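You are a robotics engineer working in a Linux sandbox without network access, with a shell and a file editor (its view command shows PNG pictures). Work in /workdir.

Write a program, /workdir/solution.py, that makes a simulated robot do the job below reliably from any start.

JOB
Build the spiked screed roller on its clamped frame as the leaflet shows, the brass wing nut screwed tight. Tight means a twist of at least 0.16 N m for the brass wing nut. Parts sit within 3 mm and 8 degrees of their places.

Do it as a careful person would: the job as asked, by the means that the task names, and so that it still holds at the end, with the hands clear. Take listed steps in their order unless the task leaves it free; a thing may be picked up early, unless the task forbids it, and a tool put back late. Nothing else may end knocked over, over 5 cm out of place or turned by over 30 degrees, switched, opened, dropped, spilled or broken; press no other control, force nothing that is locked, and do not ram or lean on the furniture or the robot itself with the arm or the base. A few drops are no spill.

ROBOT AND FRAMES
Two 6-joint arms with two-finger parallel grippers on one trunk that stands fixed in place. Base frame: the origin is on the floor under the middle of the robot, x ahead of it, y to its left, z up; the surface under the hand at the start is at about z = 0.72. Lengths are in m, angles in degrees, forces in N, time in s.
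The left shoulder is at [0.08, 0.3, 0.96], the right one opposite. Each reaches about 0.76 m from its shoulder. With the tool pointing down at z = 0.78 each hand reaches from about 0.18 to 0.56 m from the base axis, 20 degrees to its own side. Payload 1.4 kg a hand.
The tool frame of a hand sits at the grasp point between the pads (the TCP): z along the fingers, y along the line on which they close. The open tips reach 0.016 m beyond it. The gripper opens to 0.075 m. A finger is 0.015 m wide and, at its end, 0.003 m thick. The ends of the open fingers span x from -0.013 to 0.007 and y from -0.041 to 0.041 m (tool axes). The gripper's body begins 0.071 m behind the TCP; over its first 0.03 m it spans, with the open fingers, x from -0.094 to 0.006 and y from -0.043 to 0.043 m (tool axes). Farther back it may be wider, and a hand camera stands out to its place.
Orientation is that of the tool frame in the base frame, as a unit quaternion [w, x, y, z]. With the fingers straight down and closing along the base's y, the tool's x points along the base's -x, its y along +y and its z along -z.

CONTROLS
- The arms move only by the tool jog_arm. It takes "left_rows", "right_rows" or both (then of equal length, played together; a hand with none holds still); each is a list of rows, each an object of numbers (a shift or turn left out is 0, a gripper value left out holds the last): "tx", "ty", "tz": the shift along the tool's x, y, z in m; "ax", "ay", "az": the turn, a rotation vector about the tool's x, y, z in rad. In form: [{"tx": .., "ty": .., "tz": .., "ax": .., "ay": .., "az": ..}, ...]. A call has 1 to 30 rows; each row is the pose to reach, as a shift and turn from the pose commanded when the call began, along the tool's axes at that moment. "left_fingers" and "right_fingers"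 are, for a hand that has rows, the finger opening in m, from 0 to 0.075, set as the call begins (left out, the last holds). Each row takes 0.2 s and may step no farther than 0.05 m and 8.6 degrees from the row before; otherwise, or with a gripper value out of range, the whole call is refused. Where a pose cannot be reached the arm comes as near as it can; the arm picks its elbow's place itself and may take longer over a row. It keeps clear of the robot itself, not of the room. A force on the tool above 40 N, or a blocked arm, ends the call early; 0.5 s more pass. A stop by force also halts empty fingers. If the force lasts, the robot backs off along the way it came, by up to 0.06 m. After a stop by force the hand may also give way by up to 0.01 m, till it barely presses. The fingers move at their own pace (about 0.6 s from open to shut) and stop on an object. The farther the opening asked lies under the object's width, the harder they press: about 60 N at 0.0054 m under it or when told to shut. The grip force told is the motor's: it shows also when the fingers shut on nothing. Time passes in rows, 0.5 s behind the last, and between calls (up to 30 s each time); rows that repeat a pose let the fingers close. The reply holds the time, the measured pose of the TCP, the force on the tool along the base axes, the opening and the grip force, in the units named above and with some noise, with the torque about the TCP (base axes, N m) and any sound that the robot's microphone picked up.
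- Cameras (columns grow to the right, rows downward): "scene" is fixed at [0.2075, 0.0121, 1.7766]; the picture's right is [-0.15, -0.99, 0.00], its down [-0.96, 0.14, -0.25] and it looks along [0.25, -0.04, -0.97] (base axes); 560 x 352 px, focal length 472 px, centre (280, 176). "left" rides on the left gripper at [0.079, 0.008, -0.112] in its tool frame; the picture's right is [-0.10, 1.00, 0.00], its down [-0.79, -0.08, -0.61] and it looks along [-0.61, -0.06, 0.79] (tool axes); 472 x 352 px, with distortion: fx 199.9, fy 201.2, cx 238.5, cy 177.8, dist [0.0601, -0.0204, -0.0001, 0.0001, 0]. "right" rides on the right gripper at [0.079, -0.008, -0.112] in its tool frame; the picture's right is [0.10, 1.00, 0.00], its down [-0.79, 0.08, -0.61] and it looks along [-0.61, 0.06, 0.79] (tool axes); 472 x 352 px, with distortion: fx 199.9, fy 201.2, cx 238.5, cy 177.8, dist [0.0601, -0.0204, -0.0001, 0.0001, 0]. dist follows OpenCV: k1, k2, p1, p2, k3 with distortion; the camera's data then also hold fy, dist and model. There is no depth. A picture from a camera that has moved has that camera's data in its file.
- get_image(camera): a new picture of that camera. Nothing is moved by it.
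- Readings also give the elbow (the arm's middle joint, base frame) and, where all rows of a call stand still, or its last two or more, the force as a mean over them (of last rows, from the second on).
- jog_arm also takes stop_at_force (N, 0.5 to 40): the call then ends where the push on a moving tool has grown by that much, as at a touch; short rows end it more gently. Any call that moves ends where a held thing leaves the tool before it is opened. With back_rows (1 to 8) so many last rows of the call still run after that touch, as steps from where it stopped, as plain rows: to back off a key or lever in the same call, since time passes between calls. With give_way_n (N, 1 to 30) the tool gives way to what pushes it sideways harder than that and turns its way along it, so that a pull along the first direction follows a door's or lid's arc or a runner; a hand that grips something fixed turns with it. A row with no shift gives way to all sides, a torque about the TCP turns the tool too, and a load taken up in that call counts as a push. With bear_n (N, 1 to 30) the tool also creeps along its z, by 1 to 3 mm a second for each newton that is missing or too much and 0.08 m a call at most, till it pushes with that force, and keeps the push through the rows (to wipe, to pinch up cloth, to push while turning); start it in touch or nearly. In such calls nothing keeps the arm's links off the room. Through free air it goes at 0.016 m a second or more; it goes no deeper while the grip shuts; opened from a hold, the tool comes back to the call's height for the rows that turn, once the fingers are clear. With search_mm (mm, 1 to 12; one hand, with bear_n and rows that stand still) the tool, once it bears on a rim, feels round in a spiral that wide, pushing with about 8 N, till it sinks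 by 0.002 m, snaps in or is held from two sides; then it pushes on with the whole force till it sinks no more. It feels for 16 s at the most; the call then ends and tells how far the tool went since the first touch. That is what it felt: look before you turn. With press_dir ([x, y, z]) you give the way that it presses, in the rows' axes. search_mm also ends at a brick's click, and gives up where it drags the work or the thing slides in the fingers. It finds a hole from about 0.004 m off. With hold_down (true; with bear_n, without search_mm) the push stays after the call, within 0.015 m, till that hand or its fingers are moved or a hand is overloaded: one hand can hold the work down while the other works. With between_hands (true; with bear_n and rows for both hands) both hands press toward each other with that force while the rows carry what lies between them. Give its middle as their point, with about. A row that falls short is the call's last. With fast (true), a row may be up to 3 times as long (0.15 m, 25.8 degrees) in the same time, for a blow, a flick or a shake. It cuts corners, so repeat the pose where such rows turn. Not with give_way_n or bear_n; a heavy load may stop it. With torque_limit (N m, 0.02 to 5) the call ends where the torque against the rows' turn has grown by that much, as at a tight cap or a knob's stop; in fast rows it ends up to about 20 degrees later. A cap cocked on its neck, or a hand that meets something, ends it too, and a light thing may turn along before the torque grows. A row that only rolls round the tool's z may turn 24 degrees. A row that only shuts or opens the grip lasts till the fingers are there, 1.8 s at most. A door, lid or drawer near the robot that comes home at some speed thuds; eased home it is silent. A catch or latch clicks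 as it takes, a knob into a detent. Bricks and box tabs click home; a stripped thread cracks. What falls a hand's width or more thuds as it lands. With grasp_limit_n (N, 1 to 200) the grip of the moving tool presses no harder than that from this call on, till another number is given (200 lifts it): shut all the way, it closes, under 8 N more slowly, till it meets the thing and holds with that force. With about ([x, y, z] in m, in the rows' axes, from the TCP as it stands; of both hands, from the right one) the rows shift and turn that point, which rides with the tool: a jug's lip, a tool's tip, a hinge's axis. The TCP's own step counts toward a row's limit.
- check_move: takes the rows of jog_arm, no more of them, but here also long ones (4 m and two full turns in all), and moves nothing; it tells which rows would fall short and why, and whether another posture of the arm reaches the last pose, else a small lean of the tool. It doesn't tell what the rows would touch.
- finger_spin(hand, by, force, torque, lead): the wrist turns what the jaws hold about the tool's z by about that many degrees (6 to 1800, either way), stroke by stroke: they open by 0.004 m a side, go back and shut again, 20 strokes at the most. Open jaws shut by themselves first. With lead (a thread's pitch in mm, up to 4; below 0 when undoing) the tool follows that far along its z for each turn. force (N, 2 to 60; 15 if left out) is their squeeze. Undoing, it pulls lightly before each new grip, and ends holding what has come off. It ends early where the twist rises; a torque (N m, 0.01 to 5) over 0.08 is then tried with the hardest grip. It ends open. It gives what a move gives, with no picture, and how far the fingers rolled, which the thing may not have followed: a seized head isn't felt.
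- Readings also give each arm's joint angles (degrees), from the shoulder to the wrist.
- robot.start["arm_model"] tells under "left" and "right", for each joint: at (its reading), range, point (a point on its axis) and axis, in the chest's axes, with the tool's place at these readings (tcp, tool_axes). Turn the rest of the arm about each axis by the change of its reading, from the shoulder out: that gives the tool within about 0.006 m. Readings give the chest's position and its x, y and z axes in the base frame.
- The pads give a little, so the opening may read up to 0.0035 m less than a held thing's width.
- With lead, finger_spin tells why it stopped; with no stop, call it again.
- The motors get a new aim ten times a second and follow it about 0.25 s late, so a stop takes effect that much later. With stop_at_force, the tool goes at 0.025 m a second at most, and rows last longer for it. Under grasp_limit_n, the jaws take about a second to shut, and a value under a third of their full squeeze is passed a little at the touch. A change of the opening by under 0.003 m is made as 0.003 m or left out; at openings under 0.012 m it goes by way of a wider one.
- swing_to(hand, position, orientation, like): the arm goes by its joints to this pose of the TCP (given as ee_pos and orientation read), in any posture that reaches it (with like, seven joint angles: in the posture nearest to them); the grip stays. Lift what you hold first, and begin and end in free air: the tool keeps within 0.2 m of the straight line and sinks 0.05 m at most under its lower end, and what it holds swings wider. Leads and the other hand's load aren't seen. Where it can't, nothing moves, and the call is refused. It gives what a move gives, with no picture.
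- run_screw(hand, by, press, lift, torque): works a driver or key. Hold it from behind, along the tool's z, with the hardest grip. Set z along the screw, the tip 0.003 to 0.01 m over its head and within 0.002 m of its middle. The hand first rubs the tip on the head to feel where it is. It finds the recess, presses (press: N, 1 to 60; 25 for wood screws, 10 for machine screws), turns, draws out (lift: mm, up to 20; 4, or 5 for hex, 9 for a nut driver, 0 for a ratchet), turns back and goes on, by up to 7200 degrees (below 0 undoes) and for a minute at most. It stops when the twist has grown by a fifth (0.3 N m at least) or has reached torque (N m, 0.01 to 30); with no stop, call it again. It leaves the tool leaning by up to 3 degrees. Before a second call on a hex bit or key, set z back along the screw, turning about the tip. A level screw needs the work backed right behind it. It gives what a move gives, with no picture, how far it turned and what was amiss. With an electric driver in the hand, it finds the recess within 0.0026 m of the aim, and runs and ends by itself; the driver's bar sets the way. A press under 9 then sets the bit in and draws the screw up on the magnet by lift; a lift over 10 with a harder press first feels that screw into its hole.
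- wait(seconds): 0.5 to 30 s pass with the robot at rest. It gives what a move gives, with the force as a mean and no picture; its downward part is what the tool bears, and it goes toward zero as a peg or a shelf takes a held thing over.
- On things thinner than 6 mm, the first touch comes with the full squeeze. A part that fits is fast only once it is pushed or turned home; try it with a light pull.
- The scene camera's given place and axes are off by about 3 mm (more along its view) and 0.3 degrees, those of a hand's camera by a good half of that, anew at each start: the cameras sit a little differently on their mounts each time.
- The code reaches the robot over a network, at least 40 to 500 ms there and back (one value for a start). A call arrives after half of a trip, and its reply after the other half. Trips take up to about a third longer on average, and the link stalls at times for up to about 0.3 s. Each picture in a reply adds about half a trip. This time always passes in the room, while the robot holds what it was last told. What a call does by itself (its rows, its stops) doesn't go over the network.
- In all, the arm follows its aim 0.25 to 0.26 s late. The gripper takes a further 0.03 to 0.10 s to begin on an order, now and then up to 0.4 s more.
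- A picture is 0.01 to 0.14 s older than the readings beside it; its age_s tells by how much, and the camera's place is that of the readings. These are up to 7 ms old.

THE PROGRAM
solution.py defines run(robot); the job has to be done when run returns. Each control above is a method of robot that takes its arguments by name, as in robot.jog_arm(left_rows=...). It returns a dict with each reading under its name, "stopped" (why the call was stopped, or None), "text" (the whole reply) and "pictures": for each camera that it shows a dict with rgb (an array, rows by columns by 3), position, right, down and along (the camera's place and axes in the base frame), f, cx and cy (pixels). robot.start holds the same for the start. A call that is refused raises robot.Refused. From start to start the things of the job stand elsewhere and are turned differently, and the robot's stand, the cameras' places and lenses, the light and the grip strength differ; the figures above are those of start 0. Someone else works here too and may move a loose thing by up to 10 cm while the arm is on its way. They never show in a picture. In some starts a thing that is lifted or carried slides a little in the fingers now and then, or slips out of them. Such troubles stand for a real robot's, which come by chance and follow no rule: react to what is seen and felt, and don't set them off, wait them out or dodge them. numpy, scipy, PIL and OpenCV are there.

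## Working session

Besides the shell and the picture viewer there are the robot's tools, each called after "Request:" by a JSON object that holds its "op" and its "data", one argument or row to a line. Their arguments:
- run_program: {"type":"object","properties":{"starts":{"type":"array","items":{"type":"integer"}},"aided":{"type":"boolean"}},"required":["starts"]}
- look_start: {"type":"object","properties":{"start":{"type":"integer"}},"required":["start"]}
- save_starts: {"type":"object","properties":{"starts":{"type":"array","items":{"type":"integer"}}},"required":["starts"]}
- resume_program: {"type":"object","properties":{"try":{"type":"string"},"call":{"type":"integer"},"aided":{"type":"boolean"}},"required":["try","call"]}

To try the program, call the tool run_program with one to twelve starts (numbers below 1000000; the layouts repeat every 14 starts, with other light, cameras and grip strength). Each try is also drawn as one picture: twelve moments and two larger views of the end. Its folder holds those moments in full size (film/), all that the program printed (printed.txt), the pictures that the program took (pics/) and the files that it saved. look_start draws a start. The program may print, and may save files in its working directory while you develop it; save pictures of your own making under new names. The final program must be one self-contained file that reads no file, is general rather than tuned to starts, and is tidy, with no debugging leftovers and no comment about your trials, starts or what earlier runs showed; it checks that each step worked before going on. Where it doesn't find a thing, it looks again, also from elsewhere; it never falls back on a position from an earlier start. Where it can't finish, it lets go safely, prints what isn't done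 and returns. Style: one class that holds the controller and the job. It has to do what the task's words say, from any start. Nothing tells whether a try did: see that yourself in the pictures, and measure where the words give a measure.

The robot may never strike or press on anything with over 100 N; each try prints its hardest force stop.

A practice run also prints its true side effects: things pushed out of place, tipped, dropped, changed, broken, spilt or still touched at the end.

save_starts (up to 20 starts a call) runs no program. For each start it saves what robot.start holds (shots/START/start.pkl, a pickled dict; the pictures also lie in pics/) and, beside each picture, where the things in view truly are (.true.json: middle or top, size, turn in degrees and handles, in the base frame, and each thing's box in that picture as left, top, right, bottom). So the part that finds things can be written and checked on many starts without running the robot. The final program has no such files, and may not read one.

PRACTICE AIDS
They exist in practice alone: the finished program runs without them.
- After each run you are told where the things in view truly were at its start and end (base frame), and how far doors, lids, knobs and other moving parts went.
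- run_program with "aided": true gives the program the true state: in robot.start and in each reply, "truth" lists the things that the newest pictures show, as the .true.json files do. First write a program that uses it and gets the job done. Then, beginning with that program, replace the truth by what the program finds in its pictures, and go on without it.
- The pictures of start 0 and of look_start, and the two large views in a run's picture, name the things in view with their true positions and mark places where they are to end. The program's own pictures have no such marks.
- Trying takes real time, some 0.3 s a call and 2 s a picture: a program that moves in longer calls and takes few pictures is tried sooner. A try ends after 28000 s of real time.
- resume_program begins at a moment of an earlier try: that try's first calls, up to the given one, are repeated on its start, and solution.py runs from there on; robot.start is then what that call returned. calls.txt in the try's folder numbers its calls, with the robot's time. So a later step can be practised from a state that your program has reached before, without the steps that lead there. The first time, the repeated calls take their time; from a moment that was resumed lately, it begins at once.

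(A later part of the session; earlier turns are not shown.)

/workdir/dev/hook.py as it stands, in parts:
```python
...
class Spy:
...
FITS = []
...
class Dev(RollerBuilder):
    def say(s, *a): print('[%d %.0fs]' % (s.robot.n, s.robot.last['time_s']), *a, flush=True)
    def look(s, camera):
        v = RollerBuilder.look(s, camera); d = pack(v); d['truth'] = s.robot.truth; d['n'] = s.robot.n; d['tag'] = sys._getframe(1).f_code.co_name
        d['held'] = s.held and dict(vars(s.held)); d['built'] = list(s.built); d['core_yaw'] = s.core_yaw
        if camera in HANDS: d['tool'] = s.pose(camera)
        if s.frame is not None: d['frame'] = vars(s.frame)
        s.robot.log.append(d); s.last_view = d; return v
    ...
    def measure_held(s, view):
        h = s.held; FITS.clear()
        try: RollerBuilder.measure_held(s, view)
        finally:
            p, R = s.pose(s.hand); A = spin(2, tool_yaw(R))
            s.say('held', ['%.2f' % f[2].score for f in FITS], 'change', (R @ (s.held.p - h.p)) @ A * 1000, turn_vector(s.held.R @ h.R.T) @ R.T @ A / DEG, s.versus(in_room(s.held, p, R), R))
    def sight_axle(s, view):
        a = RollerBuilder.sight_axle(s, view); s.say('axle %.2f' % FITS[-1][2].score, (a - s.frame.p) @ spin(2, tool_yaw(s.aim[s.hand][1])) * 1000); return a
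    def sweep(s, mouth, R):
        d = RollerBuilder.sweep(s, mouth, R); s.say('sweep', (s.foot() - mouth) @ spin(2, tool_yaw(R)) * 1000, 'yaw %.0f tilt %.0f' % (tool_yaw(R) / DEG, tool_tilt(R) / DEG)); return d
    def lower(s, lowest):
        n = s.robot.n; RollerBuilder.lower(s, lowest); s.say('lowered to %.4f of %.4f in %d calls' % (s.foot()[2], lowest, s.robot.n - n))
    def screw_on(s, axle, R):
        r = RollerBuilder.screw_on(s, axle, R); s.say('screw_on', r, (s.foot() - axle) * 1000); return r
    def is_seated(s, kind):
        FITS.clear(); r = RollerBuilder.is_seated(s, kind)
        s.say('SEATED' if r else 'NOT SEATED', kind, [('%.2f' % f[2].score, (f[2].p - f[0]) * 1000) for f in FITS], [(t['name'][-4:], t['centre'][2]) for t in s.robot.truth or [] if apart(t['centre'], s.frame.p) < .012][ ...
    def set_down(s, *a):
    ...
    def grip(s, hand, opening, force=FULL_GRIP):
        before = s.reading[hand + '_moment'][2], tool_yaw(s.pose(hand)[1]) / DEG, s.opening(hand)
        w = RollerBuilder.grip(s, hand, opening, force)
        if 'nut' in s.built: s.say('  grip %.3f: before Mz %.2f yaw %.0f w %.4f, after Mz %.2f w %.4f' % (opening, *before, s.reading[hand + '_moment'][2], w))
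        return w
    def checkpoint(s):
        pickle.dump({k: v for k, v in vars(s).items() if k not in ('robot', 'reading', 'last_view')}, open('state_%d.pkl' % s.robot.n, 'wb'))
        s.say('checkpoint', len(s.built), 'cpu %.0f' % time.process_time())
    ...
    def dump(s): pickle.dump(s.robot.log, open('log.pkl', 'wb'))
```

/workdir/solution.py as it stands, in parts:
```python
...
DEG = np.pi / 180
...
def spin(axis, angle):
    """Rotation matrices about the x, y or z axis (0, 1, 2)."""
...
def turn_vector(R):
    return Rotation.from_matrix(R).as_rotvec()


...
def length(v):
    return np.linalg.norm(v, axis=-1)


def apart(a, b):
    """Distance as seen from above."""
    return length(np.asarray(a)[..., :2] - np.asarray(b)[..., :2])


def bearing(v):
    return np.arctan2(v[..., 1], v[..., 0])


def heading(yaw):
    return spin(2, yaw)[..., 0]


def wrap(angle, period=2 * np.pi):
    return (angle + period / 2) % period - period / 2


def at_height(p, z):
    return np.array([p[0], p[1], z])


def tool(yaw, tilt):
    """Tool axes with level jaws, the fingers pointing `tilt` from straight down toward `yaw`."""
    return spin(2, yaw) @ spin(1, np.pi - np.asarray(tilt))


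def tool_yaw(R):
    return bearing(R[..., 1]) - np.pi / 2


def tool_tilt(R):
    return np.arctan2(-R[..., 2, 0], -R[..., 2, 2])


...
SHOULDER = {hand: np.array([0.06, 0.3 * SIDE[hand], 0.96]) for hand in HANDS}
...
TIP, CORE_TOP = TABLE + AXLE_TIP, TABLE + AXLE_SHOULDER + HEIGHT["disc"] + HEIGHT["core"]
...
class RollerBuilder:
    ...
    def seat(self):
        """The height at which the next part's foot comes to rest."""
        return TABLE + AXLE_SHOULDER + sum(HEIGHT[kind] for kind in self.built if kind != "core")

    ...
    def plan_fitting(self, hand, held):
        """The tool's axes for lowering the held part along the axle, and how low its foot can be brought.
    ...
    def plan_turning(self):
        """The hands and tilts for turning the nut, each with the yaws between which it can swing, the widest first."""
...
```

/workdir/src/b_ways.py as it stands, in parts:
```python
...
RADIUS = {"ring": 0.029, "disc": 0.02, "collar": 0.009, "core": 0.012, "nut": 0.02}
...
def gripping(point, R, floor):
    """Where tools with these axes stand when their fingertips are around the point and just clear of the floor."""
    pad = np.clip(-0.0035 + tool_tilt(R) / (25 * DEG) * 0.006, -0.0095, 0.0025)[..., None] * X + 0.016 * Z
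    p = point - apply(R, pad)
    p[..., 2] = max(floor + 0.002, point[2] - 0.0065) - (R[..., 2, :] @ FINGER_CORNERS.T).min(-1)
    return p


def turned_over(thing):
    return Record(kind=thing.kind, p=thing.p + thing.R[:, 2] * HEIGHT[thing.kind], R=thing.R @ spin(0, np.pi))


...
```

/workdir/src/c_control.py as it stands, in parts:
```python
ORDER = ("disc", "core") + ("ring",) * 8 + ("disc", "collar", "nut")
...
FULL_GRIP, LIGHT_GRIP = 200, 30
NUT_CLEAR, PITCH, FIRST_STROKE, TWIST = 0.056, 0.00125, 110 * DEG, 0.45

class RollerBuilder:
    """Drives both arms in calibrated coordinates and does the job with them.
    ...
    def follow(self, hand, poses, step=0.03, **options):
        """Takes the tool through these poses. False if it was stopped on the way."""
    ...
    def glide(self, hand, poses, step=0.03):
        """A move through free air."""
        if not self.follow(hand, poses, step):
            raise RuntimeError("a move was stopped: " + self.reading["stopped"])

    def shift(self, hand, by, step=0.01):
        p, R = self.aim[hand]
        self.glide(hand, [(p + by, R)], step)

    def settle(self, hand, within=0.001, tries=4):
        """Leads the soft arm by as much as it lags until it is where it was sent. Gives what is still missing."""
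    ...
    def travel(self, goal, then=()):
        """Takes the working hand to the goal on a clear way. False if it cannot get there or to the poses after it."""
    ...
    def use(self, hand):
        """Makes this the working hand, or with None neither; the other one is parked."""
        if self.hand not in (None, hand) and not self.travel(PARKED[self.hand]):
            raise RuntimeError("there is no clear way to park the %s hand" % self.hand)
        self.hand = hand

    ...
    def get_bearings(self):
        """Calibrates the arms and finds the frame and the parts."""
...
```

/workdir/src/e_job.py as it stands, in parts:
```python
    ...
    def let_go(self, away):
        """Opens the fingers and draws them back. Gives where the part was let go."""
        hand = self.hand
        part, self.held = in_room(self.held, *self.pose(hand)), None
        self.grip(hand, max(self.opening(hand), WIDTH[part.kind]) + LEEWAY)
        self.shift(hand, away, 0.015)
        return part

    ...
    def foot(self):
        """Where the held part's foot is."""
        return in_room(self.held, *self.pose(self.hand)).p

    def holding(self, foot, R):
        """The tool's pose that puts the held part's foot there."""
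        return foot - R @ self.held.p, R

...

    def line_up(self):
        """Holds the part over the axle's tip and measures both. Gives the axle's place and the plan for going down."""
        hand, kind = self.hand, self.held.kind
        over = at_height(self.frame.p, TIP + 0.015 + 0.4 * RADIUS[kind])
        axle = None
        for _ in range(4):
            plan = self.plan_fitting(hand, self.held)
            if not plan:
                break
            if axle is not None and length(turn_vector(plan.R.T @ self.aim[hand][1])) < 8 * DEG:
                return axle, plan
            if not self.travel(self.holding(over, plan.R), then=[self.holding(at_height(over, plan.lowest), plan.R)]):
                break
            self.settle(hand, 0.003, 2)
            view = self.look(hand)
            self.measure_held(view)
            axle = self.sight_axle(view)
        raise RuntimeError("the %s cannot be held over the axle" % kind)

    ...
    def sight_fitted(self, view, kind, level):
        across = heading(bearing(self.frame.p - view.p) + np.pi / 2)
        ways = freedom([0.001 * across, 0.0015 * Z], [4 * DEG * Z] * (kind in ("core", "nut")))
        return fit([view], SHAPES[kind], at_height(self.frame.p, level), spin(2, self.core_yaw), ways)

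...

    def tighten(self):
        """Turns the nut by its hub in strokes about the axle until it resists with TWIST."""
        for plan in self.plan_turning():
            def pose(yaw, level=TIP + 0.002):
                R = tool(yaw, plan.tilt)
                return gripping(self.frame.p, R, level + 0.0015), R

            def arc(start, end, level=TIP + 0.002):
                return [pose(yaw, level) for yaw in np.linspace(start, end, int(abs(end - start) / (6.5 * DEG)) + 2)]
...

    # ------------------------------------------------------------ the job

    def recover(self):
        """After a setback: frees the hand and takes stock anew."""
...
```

Request:
{"op": "resume_program", "data": {
  "try": "022_start0",
  "call": 91,
  "aided": true
}}

```text
start 0: the program ran to its end; ended at 297 s after 98 calls; force stops 0; side effects: sr disc1 is still touched; picture: runs/023_start0/film.png
truly, at the start (base frame, m): six-sided core middle [0.508, -0.156, 0.798], turned -96.0 degrees; spike ring middle [0.308, -0.086, 0.728], turned 174.0 degrees; spike ring middle [0.394, -0.1, 0.728], turned -7.0 degrees; spike ring middle [0.439, 0.061, 0.728], turned -27.0 degrees; spike ring middle [0.443, 0.186, 0.728], turned -119.0 degrees; spike ring middle [0.33, 0.232, 0.728], turned 45.0 degrees; spike ring middle [0.539, 0.131, 0.728], turned -2.0 degrees; spike ring middle [0.633, 0.009, 0.728], turned 121.0 degrees; spike ring middle [0.645, 0.155, 0.728], turned -83.0 degrees; end disc middle [0.574, -0.259, 0.726], turned 6.0 degrees; end disc middle [0.433, -0.184, 0.726], turned 179.0 degrees; steel collar middle [0.424, -0.308, 0.725], turned -45.0 degrees; brass wing nut middle [0.434, -0.378, 0.728], turned 26.0 degrees; square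 walnut block middle [0.413, 0.342, 0.73], turned -91.0 degrees; short walnut block middle [0.343, 0.325, 0.73], turned -91.0 degrees; short walnut block middle [0.483, 0.325, 0.73], turned -89.0 degrees
truly, at the end (base frame, m): six-sided core middle [0.508, -0.156, 0.798], turned -96.0 degrees; spike ring middle [0.308, -0.086, 0.728], turned 174.0 degrees; spike ring middle [0.394, -0.1, 0.728], turned -7.0 degrees; spike ring middle [0.439, 0.061, 0.728], turned -27.0 degrees; spike ring middle [0.443, 0.186, 0.728], turned -119.0 degrees; spike ring middle [0.33, 0.232, 0.728], turned 45.0 degrees; spike ring middle [0.539, 0.131, 0.728], turned -2.0 degrees; spike ring middle [0.633, 0.009, 0.728], turned 121.0 degrees; spike ring middle [0.645, 0.155, 0.728], turned -83.0 degrees; end disc middle [0.465, -0.041, 0.942], turned 44.0 degrees; steel collar middle [0.424, -0.308, 0.725], turned -45.0 degrees; brass wing nut middle [0.434, -0.378, 0.728], turned 26.0 degrees; peg block middle [0.508, -0.156, 0.74], turned -96.0 degrees; long walnut block middle [0.343, 0.445, 0.73], turned -90.0 degrees; roller leaflet middle [0.802, 0.026, 0.853], turned -91.0 degrees; long walnut block middle [0.413, 0.445, 0.73], turned -89.0 degrees
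truly, parts that move: blue mailer left inner wall turns from 90 (shut) to 0 (open) degrees: -0 at the start, -0 to -0 on the way, -0 at the end; blue mailer left wall top turns from 90 (shut) to 0 (open) degrees: -0 at the start, -0 to -0 on the way, -0 at the end; blue mailer left outer wall turns from 90 (shut) to 0 (open) degrees: -0 at the start, -0 to -0 on the way, -0 at the end
[94 93s] approach disc right fit yaw -10 tilt 45 cost 3.8 [ 570.6 -260.3  720. ]
[95 93s] locate score 0.54 moved [3.1 0.4 0. ] vs truth [-0.1 -1.5  0. ] tilt 0/0
[97 95s] approach disc right fit yaw -10 tilt 45 cost 2.6 [ 573.6 -260.5  720. ]
[103 103s] picked width 0.0378 lead [ 0.8 -0.6 -0.6]
[ 0.5 -0.1  0.7]
[106 106s] held ['0.70', '0.75'] change [0.4 0.1 0.4] [ 0.  -0.1  0. ] vs truth [-2.3  0.9 -0.2] tilt 0/0
[106 106s] axle 0.40 [-0.1  1.3  0. ]
[110 116s] zig 0 0 [ 2.8  0.8 -6.2] [  1.3   1.4 -11.8]
[115 128s] zig 0 2 [ 5.5  0.5 -0.6] [ 6.7  0.8 -0.5]
[121 139s] zig 0 -2 [ 8.2 -0.1 -0.6] [10.1  1.6 -0.7]
[126 150s] zig 0 3.5 [ 7.9  1.1 -0.8] [10.1  1.4 -0.5]
[131 162s] zig 0 -3.5 [ 5.9  0.5 -0.7] [ 7.9  1.1 -0.6]
[136 173s] zig 0.0025 0 [ 3.   0.8 -4. ] [ 1.2  0.7 -9.1]
[140 183s] zig 0.0025 2 [ 2.7 -0.5 -5.3] [ 1.  -1.5 -8.9]
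[145 194s] zig 0.0025 -2 [ 6.3 -0.6 -0.8] [ 7.9 -0.1 -0.3]
[150 205s] zig 0.0025 3.5 [ 7.4  1.  -0.8] [ 9.6  1.6 -0.3]
[155 216s] zig 0.0025 -3.5 [ 7.9 -0.3 -0.6] [10.2 -0.2 -0.4]
[160 227s] zig 0.0035 0 [ 2.9  0.7 -6.5] [  1.3   0.4 -10.8]
[165 238s] zig 0.0035 2 [ 6.7  1.4 -0.8] [ 8.8  2.3 -0.6]
[170 249s] zig 0.0035 -2 [ 5.6 -0.  -0.7] [ 7.   0.1 -0.7]
[176 261s] zig 0.0035 3.5 [ 5.3  0.8 -0.3] [ 7.2  1.1 -0.7]
[181 272s] zig 0.0035 -3.5 [ 7.4 -0.9 -0.7] [ 9.3 -1.5 -0.6]
[185 275s] held ['0.71', '0.76'] change [ 0.2 -0.1 -0.2] [0. 0. 0.] vs truth [-2.3  0.2  0. ] tilt 0/0
[185 275s] axle 0.43 [-0.1  1.2  0. ]
time_s: 296.9
left_ee_pos: [0.1919, 0.5313, 1.0516]
left_orientation: [0.153, -0.491, 0.852, 0.095]
left_ft_force: [0.5, -0.1, 0.3]
left_mean force: [-0.01, -0.05, -0.05]
left_moment: [0.02, 0.03, -0.02]
left_gripper_width: 0.0749
left_grasp_force: 0.1
left_joint angles: [-59.8, -8.7, 0.0, 96.2, 71.8, 90.7, 0.0]
left_elbow: [0.0 18.69999999999999
[189 297s] spiral [12.8  2.8 -0.9]
```

```bash
cd /workdir; cat runs/023*/printed.txt | cut -c1-360
```

```text
[94 93s] approach disc right fit yaw -10 tilt 45 cost 3.8 [ 570.6 -260.3  720. ]
[95 93s] locate score 0.54 moved [3.1 0.4 0. ] vs truth [-0.1 -1.5  0. ] tilt 0/0
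[97 95s] approach disc right fit yaw -10 tilt 45 cost 2.6 [ 573.6 -260.5  720. ]
[103 103s] picked width 0.0378 lead [ 0.8 -0.6 -0.6]
[ 0.5 -0.1  0.7]
[106 106s] held ['0.70', '0.75'] change [0.4 0.1 0.4] [ 0.  -0.1  0. ] vs truth [-2.3  0.9 -0.2] tilt 0/0
[106 106s] axle 0.40 [-0.1  1.3  0. ]
[110 116s] zig 0 0 [ 2.8  0.8 -6.2] [  1.3   1.4 -11.8]
[115 128s] zig 0 2 [ 5.5  0.5 -0.6] [ 6.7  0.8 -0.5]
[121 139s] zig 0 -2 [ 8.2 -0.1 -0.6] [10.1  1.6 -0.7]
[126 150s] zig 0 3.5 [ 7.9  1.1 -0.8] [10.1  1.4 -0.5]
[131 162s] zig 0 -3.5 [ 5.9  0.5 -0.7] [ 7.9  1.1 -0.6]
[136 173s] zig 0.0025 0 [ 3.   0.8 -4. ] [ 1.2  0.7 -9.1]
[140 183s] zig 0.0025 2 [ 2.7 -0.5 -5.3] [ 1.  -1.5 -8.9]
[145 194s] zig 0.0025 -2 [ 6.3 -0.6 -0.8] [ 7.9 -0.1 -0.3]
[150 205s] zig 0.0025 3.5 [ 7.4  1.  -0.8] [ 9.6  1.6 -0.3]
[155 216s] zig 0.0025 -3.5 [ 7.9 -0.3 -0.6] [10.2 -0.2 -0.4]
[160 227s] zig 0.0035 0 [ 2.9  0.7 -6.5] [  1.3   0.4 -10.8]
[165 238s] zig 0.0035 2 [ 6.7  1.4 -0.8] [ 8.8  2.3 -0.6]
[170 249s] zig 0.0035 -2 [ 5.6 -0.  -0.7] [ 7.   0.1 -0.7]
[176 261s] zig 0.0035 3.5 [ 5.3  0.8 -0.3] [ 7.2  1.1 -0.7]
[181 272s] zig 0.0035 -3.5 [ 7.4 -0.9 -0.7] [ 9.3 -1.5 -0.6]
[185 275s] held ['0.71', '0.76'] change [ 0.2 -0.1 -0.2] [0. 0. 0.] vs truth [-2.3  0.2  0. ] tilt 0/0
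[185 275s] axle 0.43 [-0.1  1.2  0. ]
time_s: 296.9
left_ee_pos: [0.1919, 0.5313, 1.0516]
left_orientation: [0.153, -0.491, 0.852, 0.095]
left_ft_force: [0.5, -0.1, 0.3]
left_mean force: [-0.01, -0.05, -0.05]
left_moment: [0.02, 0.03, -0.02]
left_gripper_width: 0.0749
left_grasp_force: 0.1
left_joint angles: [-59.8, -8.7, 0.0, 96.2, 71.8, 90.7, 0.0]
left_elbow: [0.0 18.69999999999999
[189 297s] spiral [12.8  2.8 -0.9]
```

```bash
cd /workdir
python - <<'E'
s=open('src/e_job.py').read()
old=s[s.index('    def line_up'):s.index('    def lower')]
new='''    def line_up(self, aside, twist):
        """Holds the part over the axle's tip and corrects it sideways by eye. Gives how low it can be taken.

        The joints have play that the readings do not show, so the hand always comes in from the same side.
        """
        hand, kind = self.hand, self.held.kind
        over, R, miss = at_height(self.frame.p, TIP + 0.015 + 0.4 * RADIUS[kind]), None, 0.0
        for looks_left in range(6, -1, -1):
            plan = self.plan_fitting(hand, self.held)
            if not plan:
                break
            wanted = spin(2, twist) @ plan.R
            if R is None or looks_left and length(turn_vector(wanted.T @ R)) > 2 * DEG:
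                R, miss = wanted, 0.0
                if not self.travel(self.holding(over, R), then=[self.holding(at_height(over, plan.lowest), R)]):
                    break
                self.settle(hand, 0.0015, 2)
            elif abs(miss) < 0.0005 or not looks_left:
                return plan.lowest
            p = self.aim[hand][0] + miss * R[:, 1]
            self.glide(hand, [(p - side * R[:, 1], R) for side in (0.004, 0.004, 0.002, 0.001, 0, 0, 0)])
            view = self.look(hand)
            self.measure_held(view)
            miss = (self.sight_axle(view) - self.foot()) @ R[:, 1] + aside
        raise RuntimeError("the %s cannot be held over the axle" % kind)

    def sweep(self, mouth):
        """Sets the held part down short of `mouth` and wipes it across. Gives how deep it has dropped in."""
        hand, (p, R) = self.hand, self.aim[self.hand]
        ahead = heading(tool_yaw(R))
        centre = p + (mouth - self.foot()) @ (np.eye(3) - np.outer(R[:, 1], R[:, 1]))
        self.glide(hand, [(at_height(centre - 0.003 * ahead, p[2]), R), (centre - 0.005 * ahead + 0.004 * Z, R)], 0.008)
        path = [(-0.005 - 0.003 * share, 0.004 - 0.011 * share) for share in np.linspace(0.2, 1, 5)]
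        path += [(x, -0.007) for x in np.linspace(-0.008, 0.006, 24)]
        self.glide(hand, [(centre + x * ahead + z * Z, R) for x, z in path])
        return mouth[2] - self.foot()[2]

    def press(self, by):
        """Sends the hand this far below where it is. The soft arm skates outward as it presses, so it aims a little short."""
        p, R = self.pose(self.hand)[0], self.aim[self.hand][1]
        self.glide(self.hand, [(p - by * Z - 0.3 * by * heading(tool_yaw(R)), R)], 0.002)

'''
s=s.replace(old,new)
old=s[s.index('    def screw_on'):s.index('    def is_seated')]
new='''    def screw_on(self):
        """Turns the nut on the axle's tip while pressing it down, and pulls to see whether the thread has taken it."""
        hand, centre = self.hand, self.foot()
        outward = heading(bearing(centre - SHOULDER[hand]))
        turns = spin(2, -np.linspace(0, FIRST_STROKE, 18)) @ self.aim[hand][1]
        self.glide(hand, [self.holding(centre - 0.007 * Z - 0.002 * outward, R) for R in turns])
        level = self.foot()[2]
        self.shift(hand, 0.019 * Z, 0.003)
        if self.foot()[2] > level + 0.005:
            return False
        self.glide(hand, [self.pose(hand)], 0.004)
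        return True

    def put_on(self):
        """Feels the held part onto the axle, takes it down as far as the hand can go and lets go."""
        hand, kind = self.hand, self.held.kind
        for aside, twist in ((0, 0), (1, 0), (-1, 0), (0, 1), (0, -1), (2, 0), (-2, 0)):
            lowest = self.line_up(0.0009 * aside, 6 * DEG * twist * (kind == "ring"))
            mouth = at_height(self.frame.p, CORE_TOP if kind == "ring" else TIP)
            depth = self.sweep(mouth)
            if kind == "nut":
                taken = self.screw_on()
            else:
                if depth > 0.0025:
                    self.press(0.007)
                taken = mouth[2] - self.foot()[2] > 0.005 and apart(mouth, self.foot()) < 0.008
                if taken:
                    self.lower(lowest)
            if taken:
                part = self.let_go(0.02 * Z - 0.06 * heading(tool_yaw(self.aim[hand][1])))
                if kind in ("core", "ring", "nut"):
                    self.core_yaw = bearing(part.R[:, 0])
                return
            p, R = self.pose(hand)
            self.glide(hand, [(p + (TIP + 0.02 - self.foot()[2]) * Z, R)], 0.008)
        raise RuntimeError("the %s does not go onto the axle" % kind)

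'''
s=s.replace(old,new)
old=s[s.index('    def tighten'):s.index('    # ------------------------------------------------------------ the job')]
new='''    def reach_nut(self):
        """Brings a hand up to the nut. Gives the plan for its strokes."""
        for plan in self.plan_turning():
            self.use(plan.hand)
            self.grip(plan.hand, NUT_CLEAR)
            poses = stroke(self.frame.p, TIP, plan.tilt, plan.last, plan.first)
            p, R = poses[0]
            if self.travel((p - 0.06 * heading(plan.last) + 0.02 * Z, R), then=poses):
                return plan
        raise RuntimeError("no hand can turn the nut")

    def tighten(self):
        """Turns the nut by its hub, stroke by stroke, until it resists with TWIST.

        Wings that stand more than WING_PLAY askew to the pads are pushed on by the closing fingers.
        """
        plan = self.reach_nut()
        hand, yaw, wound = plan.hand, plan.last, FIRST_STROKE
        for _ in range(45):
            level = max(TIP - 0.0018 - PITCH * wound / (2 * np.pi), self.seat())
            wings = plan.first + 50 * DEG - (plan.first + 50 * DEG - self.core_yaw) % np.pi
            start = np.clip(wings + 10 * DEG, plan.last, plan.first)
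            self.glide(hand, stroke(self.frame.p, level, plan.tilt, yaw, start))
            self.settle(hand, 0.0015, 2)
            idle = self.reading[hand + "_moment"][2]
            self.grip(hand, 0, LIGHT_GRIP)
            if self.reading[hand + "_moment"][2] - idle < TWIST:
                self.follow(hand, stroke(self.frame.p, level, plan.tilt, start, plan.last), torque_limit=TWIST)
            twist = self.reading[hand + "_moment"][2] - idle
            yaw = start + wrap(tool_yaw(self.pose(hand)[1]) - start)
            self.core_yaw = yaw + min(wings - start, WING_PLAY)
            wound += wings - self.core_yaw
            self.grip(hand, NUT_CLEAR)
            if twist > 0.8 * TWIST:
                break
        self.shift(hand, 0.02 * Z - 0.06 * heading(yaw), 0.015)
        found = self.sight_fitted(self.look(hand), "nut", self.seat() + 0.0015)
        print("tight", twist, wound / DEG, found.score, found.p[2] * 1000, wrap(bearing(found.R[:, 0]) - self.core_yaw) / DEG)

'''
s=s.replace(old,new)
s+='''
    def build(self):
        setbacks, pending = 0, False
        while len(self.built) < len(ORDER):
            try:
                if pending:
                    self.recover()
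                pending = False
                self.add(ORDER[len(self.built)])
            except RuntimeError as trouble:
                print("Setback:", trouble)
                setbacks, pending = setbacks + 1, True
                if setbacks > 4:
                    raise
        self.tighten()
        self.use(None)
'''
open('src/e_job.py','w').write(s)
s=open('src/b_ways.py').read()
s=s.replace('def turned_over','''def stroke(axle, level, tilt, start, end):
    """The poses of a tool that circles a nut with its foot at this level, from one yaw to another."""
    R = tool(np.linspace(start, end, int(abs(end - start) / (6.5 * DEG)) + 2), tilt)
    return list(zip(gripping(axle, R, level + 0.0015), R))


def turned_over''')
open('src/b_ways.py','w').write(s)
s=open('src/c_control.py').read()
s=s.replace('NUT_CLEAR, PITCH, FIRST_STROKE, TWIST = 0.056, 0.00125, 110 * DEG, 0.45','NUT_CLEAR, PITCH, FIRST_STROKE, WING_PLAY, TWIST = 0.056, 0.00125, 110 * DEG, 22 * DEG, 0.45')
open('src/c_control.py','w').write(s)
s=open('dev/hook.py').read()
old=s[s.index('    def sight_axle'):s.index('    def lower')]
new='''    def sight_axle(s, view):
        a = RollerBuilder.sight_axle(s, view); A = spin(2, tool_yaw(s.aim[s.hand][1])); s.say('axle %.2f at %.1f, miss %.1f' % (FITS[-1][2].score, (a - s.frame.p) @ A[:, 1] * 1000, (a - s.foot()) @ A[:, 1] * 1000)); return a
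    def sweep(s, mouth):
        R = s.aim[s.hand][1]; d = RollerBuilder.sweep(s, mouth); s.say('sweep', s.held.kind, s.hand, (s.foot() - mouth) @ spin(2, tool_yaw(R)) * 1000, 'yaw %.0f off %.0f tilt %.0f' % (tool_yaw(R) / DEG, wrap(tool_yaw(R) - bearing(mouth - SHOULDER[s.hand])) / DEG, tool_tilt(R) / DEG)); return d
    def press(s, by):
        RollerBuilder.press(s, by); s.say('press', (s.foot() - at_height(s.frame.p, CORE_TOP if s.held.kind == 'ring' else TIP)) @ spin(2, tool_yaw(s.aim[s.hand][1])) * 1000)
    def add(s, kind):
        RollerBuilder.add(s, kind); s.checkpoint()
    def search(s):
        RollerBuilder.search(s); s.say('searched', [(t.kind, (t.p[:2] * 1000).round().tolist(), '%.2f' % t.likeness) for t in s.loose])
'''
s=s.replace(old,new).replace('''def screw_on(s, axle, R):
        r = RollerBuilder.screw_on(s, axle, R); s.say('screw_on', r, (s.foot() - axle) * 1000)''','''def screw_on(s):
        r = RollerBuilder.screw_on(s); s.say('screw_on', r, (s.foot() - at_height(s.frame.p, TIP)) * 1000)''')
open('dev/hook.py','w').write(s)
E
cat > dev/tail1.py <<'E'
def run(robot):
    b = Dev(Spy(robot))
    try:
        b.get_bearings(); b.checkpoint(); print('frame', b.frame.p * 1000, [(t.kind[:2], round(t.likeness, 2)) for t in b.loose])
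        b.build()
    except Exception: print(traceback.format_exc())
    b.dump(); print('END built', len(b.built), 'cpu %.0f' % time.process_time()); print('\n' * 40)
E
cat src/*.py dev/hook.py dev/tail1.py > solution.py; python -c "exec(open('solution.py').read())"
```

```text
(no output)
```

Request:
{"op": "run_program", "data": {
  "starts": [0,1,2,3],
  "aided": true
}}

```text
start 0: the program ran to its end; ended at 1445 s after 1005 calls; force stops 0; side effects: none; picture: runs/024_start0/film.png
truly, at the start (base frame, m): six-sided core middle [0.508, -0.156, 0.798], turned -96.0 degrees; spike ring middle [0.308, -0.086, 0.728], turned 174.0 degrees; spike ring middle [0.394, -0.1, 0.728], turned -7.0 degrees; spike ring middle [0.439, 0.061, 0.728], turned -27.0 degrees; spike ring middle [0.443, 0.186, 0.728], turned -119.0 degrees; spike ring middle [0.33, 0.232, 0.728], turned 45.0 degrees; spike ring middle [0.539, 0.131, 0.728], turned -2.0 degrees; spike ring middle [0.633, 0.009, 0.728], turned 121.0 degrees; spike ring middle [0.645, 0.155, 0.728], turned -83.0 degrees; end disc middle [0.574, -0.259, 0.726], turned 6.0 degrees; end disc middle [0.433, -0.184, 0.726], turned 179.0 degrees; steel collar middle [0.424, -0.308, 0.725], turned -45.0 degrees; brass wing nut middle [0.434, -0.378, 0.728], turned 26.0 degrees; square walnut block middle [0.413, 0.342, 0.73], turned -91.0 degrees; short walnut block middle [0.343, 0.325, 0.73], turned -91.0 degrees; short walnut block middle [0.483, 0.325, 0.73], turned -89.0 degrees
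truly, at the end (base frame, m): spike ring middle [0.458, -0.05, 0.845], turned 120.0 degrees; spike ring middle [0.458, -0.05, 0.782], turned 0.0 degrees; spike ring middle [0.458, -0.05, 0.798], turned 0.0 degrees; spike ring middle [0.458, -0.05, 0.829], turned -120.0 degrees; spike ring middle [0.458, -0.05, 0.861], turned -60.0 degrees; spike ring middle [0.458, -0.05, 0.814], turned 0.0 degrees; spike ring middle [0.458, -0.05, 0.893], turned 119.0 degrees; spike ring middle [0.458, -0.05, 0.877], turned -123.0 degrees; end disc middle [0.458, -0.05, 0.768], turned 51.0 degrees; end disc middle [0.458, -0.05, 0.908], turned 180.0 degrees; steel collar middle [0.442, -0.05, 0.919], turned -19.0 degrees; brass wing nut middle [0.291, -0.068, 0.728], turned -6.0 degrees; peg block middle [0.501, -0.158, 0.74], turned -96.0 degrees; long walnut block middle [0.343, 0.445, 0.73], turned -90.0 degrees; long walnut block middle [0.413, 0.445, 0.73], turned -89.0 degrees; short walnut block middle [0.343, 0.325, 0.73], turned -91.0 degrees
truly, parts that move: blue mailer left inner wall turns from 90 (shut) to 0 (open) degrees: -0 at the start, -0 to -0 on the way, -0 at the end; blue mailer left wall top turns from 90 (shut) to 0 (open) degrees: -0 at the start, -0 to -0 on the way, -0 at the end; blue mailer left front ear turns from 90 (shut) to 0 (open) degrees: -0 at the start, -0 to -0 on the way, -0 at the end; blue mailer front wall turns from 90 (shut) to 0 (open) degrees: 0 at the start, 0 to 0 on the way, 0 at the end; blue mailer left outer wall turns from 90 (shut) to 0 (open) degrees: -0 at the start, -0 to -0 on the way, -0 at the end
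  -0.1  0. ] vs truth [11.7  4.4 -8.3] tilt 0/64 dyaw -50
[854 1254s] axle 0.30 at 0.0, miss 1.0
[856 1256s] held ['0.27', '0.28'] change [ 0.1 -0.3 -0. ] [-0.   0.1 -0.1] vs truth [11.5  3.8 -8.3] tilt 1/64 dyaw -50
[856 1256s] axle 0.27 at -0.0, miss 1.5
[858 1264s] sweep nut right [ 6.3 -1.1 -2.8] yaw 87 off 55 tilt 31
[860 1271s] screw_on False [1.  4.4 9.6]
Setback: the nut does not go onto the axle
[868 1287s] set down nut [ 367.7 -136.2  720. ] upright
[915 1334s] searched [('nut', [349.0, -125.0], '0.08')]
[918 1342s] approach nut right raise yaw -62 tilt -20 cost 1.3 [ 349.3 -125.4  728. ]
[919 1342s] locate score 0.46 moved [0.7 3.  0. ] vs truth [-0.7 -2.5  0. ] tilt 90/90 dyaw -1
[921 1344s] approach nut right raise yaw -72 tilt -20 cost 0.2 [ 352.2 -124.6  728. ]
[925 1349s] picked width 0.0106 lead [-0.3  0.4 -1.2]
Setback: the fingers missed the nut
[973 1397s] searched [('nut', [348.0, -131.0], '0.14')]
[976 1406s] approach nut right shift yaw -58 tilt 20 cost 13.1 [ 347.8 -130.8  732.2]
[977 1406s] locate score 0.62 moved [0.4 1.1 0. ] vs truth [-0.4 -1.9 -0.1] tilt 120/120 dyaw 0
[979 1409s] approach nut right shift yaw -58 tilt 20 cost 12.2 [ 348.9 -130.5  732.2]
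[985 1416s] picked width 0.0102 lead [ 0.6 -1.  -0.1]
[992 1427s] set down nut [298.6 -80.8 728. ] lying
[995 1434s] approach nut right raise yaw -44 tilt -20 cost 0.6 [298.6 -80.8 728. ]
[996 1434s] locate score 0.49 moved [6.6 0.9 0. ] vs truth [-0.5 -2.4  0. ] tilt 90/90 dyaw -5
[998 1437s] approach nut right raise yaw -55 tilt -20 cost 0.2 [304.  -84.8 728. ]
[1005 1445s] picked width 0.0000 lead [1.3 1.7 2.4]
Setback: the fingers missed the nut
Traceback (most recent call last):
  File "solution.py", line 1602, in run
    b.build()
    ~~~~~~~^^
  File "solution.py", line 1499, in build
    self.add(ORDER[len(self.built)])
    ~~~~~~~~^^^^^^^^^^^^^^^^^^^^^^^^
  File "solution.py", line 1575, in add
    RollerBuilder.add(s, kind); s.checkpoint()
    ~~~~~~~~~~~~~~~~~^^^^^^^^^
  File "solution.py", line 1486, in add
    self.fetch(kind)
    ~~~~~~~~~~^^^^^^
  File "solution.py", line 1294, in fetch
    self.pick_up(grasp)
    ~~~~~~~~~~~~^^^^^^^
  File "solution.py", line 1560, in pick_up
    try: RollerBuilder.pick_up(s, g)
         ~~~~~~~~~~~~~~~~~~~~~^^^^^^
  File "solution.py", line 1235, in pick_up
    raise RuntimeError("the fingers missed the %s" % grasp.held.kind)
RuntimeError: the fingers missed the nut

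END built 12 cpu 166

start 1: the program ran to its end; ended at 512 s after 341 calls; force stops 0; side effects: none; picture: runs/024_start1/film.png
truly, at the start (base frame, m): six-sided core middle [0.526, -0.189, 0.798], turned -88.0 degrees; spike ring middle [0.405, 0.155, 0.728], turned -117.0 degrees; spike ring middle [0.293, 0.177, 0.728], turned 63.0 degrees; spike ring middle [0.56, -0.032, 0.728], turned -152.0 degrees; spike ring middle [0.368, -0.032, 0.728], turned 18.0 degrees; spike ring middle [0.478, 0.058, 0.728], turned -106.0 degrees; spike ring middle [0.286, 0.062, 0.728], turned 154.0 degrees; spike ring middle [0.498, -0.273, 0.728], turned 73.0 degrees; spike ring middle [0.542, 0.157, 0.728], turned -94.0 degrees; end disc middle [0.338, -0.38, 0.726], turned 70.0 degrees; end disc middle [0.42, -0.287, 0.726], turned -127.0 degrees; steel collar middle [0.318, -0.147, 0.725], turned 157.0 degrees; brass wing nut middle [0.261, -0.163, 0.728], turned 22.0 degrees; square walnut block middle [0.363, 0.292, 0.73], turned -91.0 degrees; short walnut block middle [0.433, 0.275, 0.73], turned -89.0 degrees; long walnut block middle [0.363, 0.395, 0.73], turned -89.0 degrees
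truly, at the end (base frame, m): six-sided core middle [0.526, -0.189, 0.798], turned -88.0 degrees; spike ring middle [0.405, 0.155, 0.728], turned -117.0 degrees; spike ring middle [0.293, 0.177, 0.728], turned 63.0 degrees; spike ring middle [0.56, -0.032, 0.728], turned -152.0 degrees; spike ring middle [0.368, -0.032, 0.728], turned 18.0 degrees; spike ring middle [0.478, 0.058, 0.728], turned -106.0 degrees; spike ring middle [0.286, 0.062, 0.728], turned 154.0 degrees; spike ring middle [0.498, -0.273, 0.728], turned 73.0 degrees; spike ring middle [0.542, 0.157, 0.728], turned -94.0 degrees; end disc middle [0.408, -0.1, 0.768], turned -178.0 degrees; end disc middle [0.408, -0.1, 0.78], turned -46.0 degrees; steel collar middle [0.318, -0.147, 0.725], turned 157.0 degrees; brass wing nut middle [0.261, -0.163, 0.728], turned 22.0 degrees; blue mailer left front ear middle [0.265, -0.643, 0.721], turned to -0.0 degrees (shut 90.0, open 0.0); long walnut block middle [0.293, 0.395, 0.73], turned -90.0 degrees; blue mailer left inner wall middle [0.346, -0.564, 0.721], turned to -0.0 degrees (shut 90.0, open 0.0)
truly, parts that move: blue mailer left inner wall turns from 90 (shut) to 0 (open) degrees: -0 at the start, -0 to -0 on the way, -0 at the end; blue mailer left wall top turns from 90 (shut) to 0 (open) degrees: -0 at the start, -0 to -0 on the way, -0 at the end; blue mailer left front ear turns from 90 (shut) to 0 (open) degrees: -0 at the start, -0 to -0 on the way, -0 at the end
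 '0.66'] change [ 0.4  0.6 -0.5] [0.  0.1 0. ] vs truth [12.8 -2.1 -3.8] tilt 0/13
[193 298s] axle 0.42 at 0.6, miss 1.3
[195 301s] held ['0.66', '0.67'] change [0.2 0.6 0.4] [-0. -0. -0.] vs truth [12.5 -0.5 -3. ] tilt 1/13
[195 301s] axle 0.42 at 0.9, miss 0.0
[197 310s] sweep disc right [ 5.2  1.9 -5.3] yaw 50 off 20 tilt 58
[198 311s] press [ 5.5  0.6 -6.5]
[202 320s] lowered to 0.9240 of 0.7894 in 4 calls
[205 323s] NOT SEATED disc [('0.00', array([0., 0., 0.]))] [('disc', 0.768), ('disc', 0.78)]
Setback: the disc does not show in its place
[253 384s] searched [('ring', [290.0, 63.0], '0.26'), ('ring', [372.0, -31.0], '0.25'), ('ring', [408.0, 156.0], '0.22'), ('ring', [297.0, 178.0], '0.22'), ('ring', [482.0, 60.0], '0.21'), ('ring', [546.0, 159.0], '0.19'), ('ring', [504.0, -269.0], '0.18'), ('ring', [564.0, -29.0], '0.17'), ('core', [531.0, -186.0], '0.46'), ('nut', [263.0, -151.0], '0.14'), ('collar', [323.0, -146.0], '0.38')]
Setback: no disc is in sight
  REFUSED 255 swing_to it found no way there; nothing moved
[296 446s] searched [('ring', [297.0, 177.0], '0.22'), ('ring', [291.0, 63.0], '0.21'), ('ring', [409.0, 156.0], '0.21'), ('ring', [482.0, 59.0], '0.19'), ('ring', [373.0, -31.0], '0.18'), ('ring', [547.0, 158.0], '0.17'), ('ring', [564.0, -30.0], '0.17'), ('ring', [503.0, -269.0], '0.16'), ('core', [530.0, -187.0], '0.39'), ('nut', [261.0, -151.0], '0.10'), ('collar', [323.0, -144.0], '0.27')]
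Setback: no disc is in sight
[341 512s] searched [('ring', [290.0, 64.0], '0.25'), ('ring', [372.0, -31.0], '0.25'), ('ring', [408.0, 156.0], '0.22'), ('ring', [297.0, 177.0], '0.22'), ('ring', [482.0, 60.0], '0.21'), ('ring', [546.0, 159.0], '0.20'), ('ring', [504.0, -269.0], '0.17'), ('ring', [564.0, -29.0], '0.17'), ('core', [532.0, -186.0], '0.46'), ('nut', [261.0, -152.0], '0.14'), ('collar', [323.0, -145.0], '0.41')]
Setback: no disc is in sight
Traceback (most recent call last):
  File "solution.py", line 1602, in run
    b.build()
    ~~~~~~~^^
  File "solution.py", line 1499, in build
    self.add(ORDER[len(self.built)])
    ~~~~~~~~^^^^^^^^^^^^^^^^^^^^^^^^
  File "solution.py", line 1575, in add
    RollerBuilder.add(s, kind); s.checkpoint()
    ~~~~~~~~~~~~~~~~~^^^^^^^^^
  File "solution.py", line 1486, in add
    self.fetch(kind)
    ~~~~~~~~~~^^^^^^
  File "solution.py", line 1290, in fetch
    raise RuntimeError("no %s is in sight" % kind)
RuntimeError: no disc is in sight

END built 0 cpu 98

start 2: the program ran to its end; ended at 1660 s after 894 calls; force stops 0; side effects: none; picture: runs/024_start2/film.png
truly, at the start (base frame, m): six-sided core middle [0.591, 0.018, 0.798], turned -83.0 degrees; spike ring middle [0.398, 0.105, 0.728], turned 107.0 degrees; spike ring middle [0.326, 0.29, 0.728], turned -100.0 degrees; spike ring middle [0.442, -0.09, 0.728], turned 170.0 degrees; spike ring middle [0.434, 0.29, 0.728], turned 30.0 degrees; spike ring middle [0.402, -0.006, 0.728], turned -103.0 degrees; spike ring middle [0.573, 0.288, 0.728], turned 105.0 degrees; spike ring middle [0.34, 0.196, 0.728], turned -11.0 degrees; spike ring middle [0.552, 0.172, 0.728], turned -6.0 degrees; end disc middle [0.318, -0.013, 0.726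], turned -99.0 degrees; end disc middle [0.53, -0.191, 0.726], turned -137.0 degrees; steel collar middle [0.521, -0.059, 0.725], turned -53.0 degrees; brass wing nut middle [0.356, -0.148, 0.728], turned -90.0 degrees; blue mailer left inner wall middle [0.396, -0.414, 0.721], turned to -0.0 degrees (shut 90.0, open 0.0); short walnut block middle [0.343, 0.425, 0.73], turned -91.0 degrees; square walnut block middle [0.413, 0.442, 0.73], turned -91.0 degrees
truly, at the end (base frame, m): spike ring middle [0.458, 0.05, 0.845], turned -171.0 degrees; spike ring middle [0.458, 0.05, 0.829], turned -111.0 degrees; spike ring middle [0.458, 0.05, 0.782], turned -171.0 degrees; spike ring middle [0.458, 0.05, 0.861], turned -52.0 degrees; spike ring middle [0.458, 0.05, 0.798], turned -111.0 degrees; spike ring middle [0.458, 0.051, 0.893], turned 127.0 degrees; spike ring middle [0.458, 0.05, 0.814], turned 9.0 degrees; spike ring middle [0.458, 0.05, 0.877], turned 8.0 degrees; end disc middle [0.459, 0.05, 0.908], turned -93.0 degrees; end disc middle [0.458, 0.05, 0.768], turned -29.0 degrees; steel collar middle [0.458, 0.05, 0.919], turned -75.0 degrees; brass wing nut middle [0.458, 0.05, 0.943], turned -81.0 degrees; blue mailer left front ear middle [0.315, -0.493, 0.721], turned to -0.0 degrees (shut 90.0, open 0.0); blue mailer front wall middle [0.314, -0.6, 0.721], turned to 0.0 degrees (shut 90.0, open 0.0); long walnut block middle [0.343, 0.545, 0.73], turned -90.0 degrees; short walnut block middle [0.343, 0.425, 0.73], turned -91.0 degrees
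truly, parts that move: blue mailer left inner wall turns from 90 (shut) to 0 (open) degrees: -0 at the start, -0 to -0 on the way, -0 at the end; blue mailer left wall top turns from 90 (shut) to 0 (open) degrees: -0 at the start, -0 to -0 on the way, -0 at the end; blue mailer left front ear turns from 90 (shut) to 0 (open) degrees: -0 at the start, -0 to -0 on the way, -0 at the end; blue mailer front wall turns from 90 (shut) to 0 (open) degrees: 0 at the start, 0 to 0 on the way, 0 at the end; blue mailer left outer wall turns from 90 (shut) to 0 (open) degrees: -0 at the start, -0 to -0 on the way, -0 at the end
yaw -24 w 0.0000, after Mz 0.01 w 0.0560
[832 1491s]   grip 0.000: before Mz -0.02 yaw -249 w 0.0560, after Mz 0.05 w 0.0000
[834 1497s]   grip 0.056: before Mz 0.04 yaw -24 w 0.0000, after Mz -0.02 w 0.0557
[836 1502s]   grip 0.000: before Mz -0.03 yaw 8 w 0.0557, after Mz -0.03 w 0.0000
[838 1506s]   grip 0.056: before Mz 0.05 yaw -24 w 0.0000, after Mz 0.02 w 0.0557
[840 1514s]   grip 0.000: before Mz -0.03 yaw -249 w 0.0557, after Mz -0.01 w 0.0000
[842 1521s]   grip 0.056: before Mz 0.03 yaw -24 w 0.0000, after Mz -0.04 w 0.0560
[844 1526s]   grip 0.000: before Mz 0.02 yaw 8 w 0.0560, after Mz 0.02 w 0.0000
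[846 1530s]   grip 0.056: before Mz 0.01 yaw -24 w 0.0000, after Mz 0.04 w 0.0557
[848 1538s]   grip 0.000: before Mz -0.01 yaw -249 w 0.0557, after Mz 0.00 w 0.0000
[850 1544s]   grip 0.056: before Mz 0.03 yaw -24 w 0.0000, after Mz 0.00 w 0.0563
[852 1550s]   grip 0.000: before Mz -0.09 yaw 8 w 0.0563, after Mz 0.01 w 0.0000
[854 1553s]   grip 0.056: before Mz 0.03 yaw -24 w 0.0000, after Mz -0.02 w 0.0563
[856 1561s]   grip 0.000: before Mz -0.02 yaw -249 w 0.0563, after Mz 0.02 w 0.0000
[858 1568s]   grip 0.056: before Mz -0.03 yaw -24 w 0.0000, after Mz -0.01 w 0.0560
[860 1574s]   grip 0.000: before Mz -0.06 yaw 8 w 0.0560, after Mz -0.01 w 0.0000
[862 1577s]   grip 0.056: before Mz 0.01 yaw -23 w 0.0000, after Mz 0.00 w 0.0560
[864 1585s]   grip 0.000: before Mz -0.03 yaw -249 w 0.0560, after Mz -0.03 w 0.0000
[866 1592s]   grip 0.056: before Mz 0.02 yaw -23 w 0.0000, after Mz 0.01 w 0.0565
[868 1597s]   grip 0.000: before Mz -0.07 yaw 9 w 0.0565, after Mz -0.01 w 0.0000
[870 1601s]   grip 0.056: before Mz 0.06 yaw -24 w 0.0000, after Mz 0.00 w 0.0557
[874 1611s]   grip 0.000: before Mz 0.00 yaw -249 w 0.0557, after Mz 0.02 w 0.0000
[876 1618s]   grip 0.056: before Mz 0.05 yaw -24 w 0.0000, after Mz -0.01 w 0.0563
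[878 1623s]   grip 0.000: before Mz -0.05 yaw 8 w 0.0563, after Mz 0.01 w 0.0000
[880 1627s]   grip 0.056: before Mz 0.04 yaw -24 w 0.0000, after Mz 0.02 w 0.0557
[883 1636s]   grip 0.000: before Mz 0.03 yaw -249 w 0.0557, after Mz 0.02 w 0.0000
[885 1643s]   grip 0.056: before Mz 0.05 yaw -23 w 0.0000, after Mz -0.02 w 0.0563
[888 1649s]   grip 0.000: before Mz -0.01 yaw 8 w 0.0563, after Mz 0.03 w 0.0000
[890 1652s]   grip 0.056: before Mz 0.02 yaw -24 w 0.0000, after Mz 0.02 w 0.0557
tight 0.03 4199.73263288899 0.04924693260842168 949.1478838766429 -2.259044445167708
END built 13 cpu 130

start 3: the program ran to its end; ended at 1034 s after 644 calls; force stops 0; side effects: none; picture: runs/024_start3/film.png
truly, at the start (base frame, m): six-sided core middle [0.457, -0.191, 0.798], turned -79.0 degrees; spike ring middle [0.353, -0.025, 0.728], turned 80.0 degrees; spike ring middle [0.284, 0.075, 0.728], turned -8.0 degrees; spike ring middle [0.265, -0.279, 0.728], turned -53.0 degrees; spike ring middle [0.284, 0.163, 0.728], turned 71.0 degrees; spike ring middle [0.587, -0.148, 0.728], turned 120.0 degrees; spike ring middle [0.383, 0.116, 0.728], turned -62.0 degrees; spike ring middle [0.46, -0.02, 0.728], turned -45.0 degrees; spike ring middle [0.593, 0.069, 0.728], turned -57.0 degrees; end disc middle [0.25, -0.016, 0.726], turned 174.0 degrees; end disc middle [0.569, -0.236, 0.726], turned 0.0 degrees; brass wing nut middle [0.32, -0.18, 0.728], turned -111.0 degrees; square walnut block middle [0.363, 0.292, 0.73], turned -91.0 degrees; short walnut block middle [0.433, 0.275, 0.73], turned -89.0 degrees; long walnut block middle [0.363, 0.395, 0.73], turned -89.0 degrees; long walnut block middle [0.433, 0.395, 0.73], turned -90.0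 degrees
truly, at the end (base frame, m): six-sided core middle [0.262, -0.034, 0.73], turned -78.0 degrees; spike ring middle [0.41, -0.1, 0.798], turned 65.0 degrees; spike ring middle [0.415, -0.103, 0.782], turned -54.0 degrees; spike ring middle [0.265, -0.279, 0.728], turned -53.0 degrees; spike ring middle [0.413, -0.1, 0.846], turned 6.0 degrees; spike ring middle [0.587, -0.148, 0.728], turned 120.0 degrees; spike ring middle [0.288, -0.084, 0.728], turned -55.0 degrees; spike ring middle [0.403, -0.096, 0.83], turned 3.0 degrees; spike ring middle [0.412, -0.101, 0.814], turned -113.0 degrees; end disc middle [0.249, -0.004, 0.726], turned 169.0 degrees; end disc middle [0.409, -0.1, 0.768], turned -5.0 degrees; steel collar middle [0.26, -0.2, 0.725], turned 140.0 degrees; brass wing nut middle [0.3, -0.234, 0.728], turned -60.0 degrees; peg block middle [0.452, -0.192, 0.74], turned -79.0 degrees; long walnut block middle [0.293, 0.395, 0.73], turned -90.0 degrees; parquet frame middle [0.392, 0.6, 0.736], turned -90.0 degrees
truly, parts that move: blue mailer left inner wall turns from 90 (shut) to 0 (open) degrees: -0 at the start, -0 to -0 on the way, -0 at the end; blue mailer left front ear turns from 90 (shut) to 0 (open) degrees: -0 at the start, -0 to -0 on the way, -0 at the end; blue mailer left outer wall turns from 90 (shut) to 0 (open) degrees: -0 at the start, -0 to -0 on the way, -0 at the end; blue mailer left wall top turns from 90 (shut) to 0 (open) degrees: -0 at the start, -0 to -0 on the way, -0 at the end
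would fall short: row 9, 10, 11, 12, 13, 14, 15, 16, 17, 18, 19, 20, 21, 22, 23, 24, 25, 26 (row 9: the arm would meet the robot's body; short by 0.01 m and 2.0 degrees; another posture of t
  CHECK 606 left hand would fall short: row 9, 10, 11, 12, 13, 14, 15, 16, 17, 18, 19, 20, 21, 22, 23, 24, 25, 26 (row 9: the arm would meet the robot's body; short by 0.009 m and 2.0 degrees; another posture of 
  CHECK 609 right hand would fall short: row 9, 10, 11, 12, 13, 14, 15, 16, 17, 18, 19, 20, 21, 22, 23, 24, 25, 26, 27, 28 (row 9: the arm would meet the robot's body; short by 0.015 m and 3.0 degrees; another po
  CHECK 610 right hand would fall short: row 10, 11, 12, 13, 14, 15, 16, 17, 18, 19, 20, 21, 22, 23, 24, 25, 26, 27, 28, 29, 30 (row 10: the arm would meet the robot's body; short by 0.014 m and 3.0 degrees; anot
  CHECK 611 right hand would fall short: row 10, 11, 12, 13, 14, 15, 16, 17, 18, 19, 20, 21, 22, 23, 24, 25, 26, 27, 28, 29, 30 (row 10: the arm would meet the robot's body; short by 0.023 m and 7.0 degrees; anot
[613 981s] approach ring right fit yaw -260 tilt 45 cost 3.9 [281.  162.7 720. ]
[614 981s] locate score 0.46 moved [ 1.1 -0.   0. ] vs truth [1.3 3.  0. ] tilt 0/0 dyaw -0
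[616 985s] approach ring right fit yaw -260 tilt 45 cost 1.7 [280.8 163.8 720. ]
[624 996s] picked width 0.0567 lead [-0.5 -1.3 -1.8]
[629 1003s] held ['0.53', '0.46'] change [1.4 0.1 0.6] [-0.   0.7 -0.8] vs truth [-1.   3.3 -0.6] tilt 1/1 dyaw -1
[629 1003s] axle 0.45 at 0.4, miss 2.4
[631 1006s] held ['0.55', '0.57'] change [ 1.1 -0.2 -0.3] [-0.   0.4 -0.2] vs truth [ 0.   3.2 -0.9] tilt 1/1 dyaw -1
[631 1006s] axle 0.42 at 0.5, miss 0.4
[633 1015s] sweep ring right [ 3.3  0.4 -6.7] yaw 35 off 5 tilt 45
[634 1017s] press [  0.4  -1.2 -13.3]
[641 1030s] lowered to 0.8387 of 0.8312 in 7 calls
[644 1033s] NOT SEATED ring [] [('ring', 0.83), ('ring', 0.814), ('disc', 0.768)]
Setback: the ring does not show in its place
Traceback (most recent call last):
  File "solution.py", line 1602, in run
    b.build()
    ~~~~~~~^^
  File "solution.py", line 1499, in build
    self.add(ORDER[len(self.built)])
    ~~~~~~~~^^^^^^^^^^^^^^^^^^^^^^^^
  File "solution.py", line 1575, in add
    RollerBuilder.add(s, kind); s.checkpoint()
    ~~~~~~~~~~~~~~~~~^^^^^^^^^
  File "solution.py", line 1489, in add
    raise RuntimeError("the %s does not show in its place" % kind)
RuntimeError: the ring does not show in its place

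END built 3 cpu 167
```

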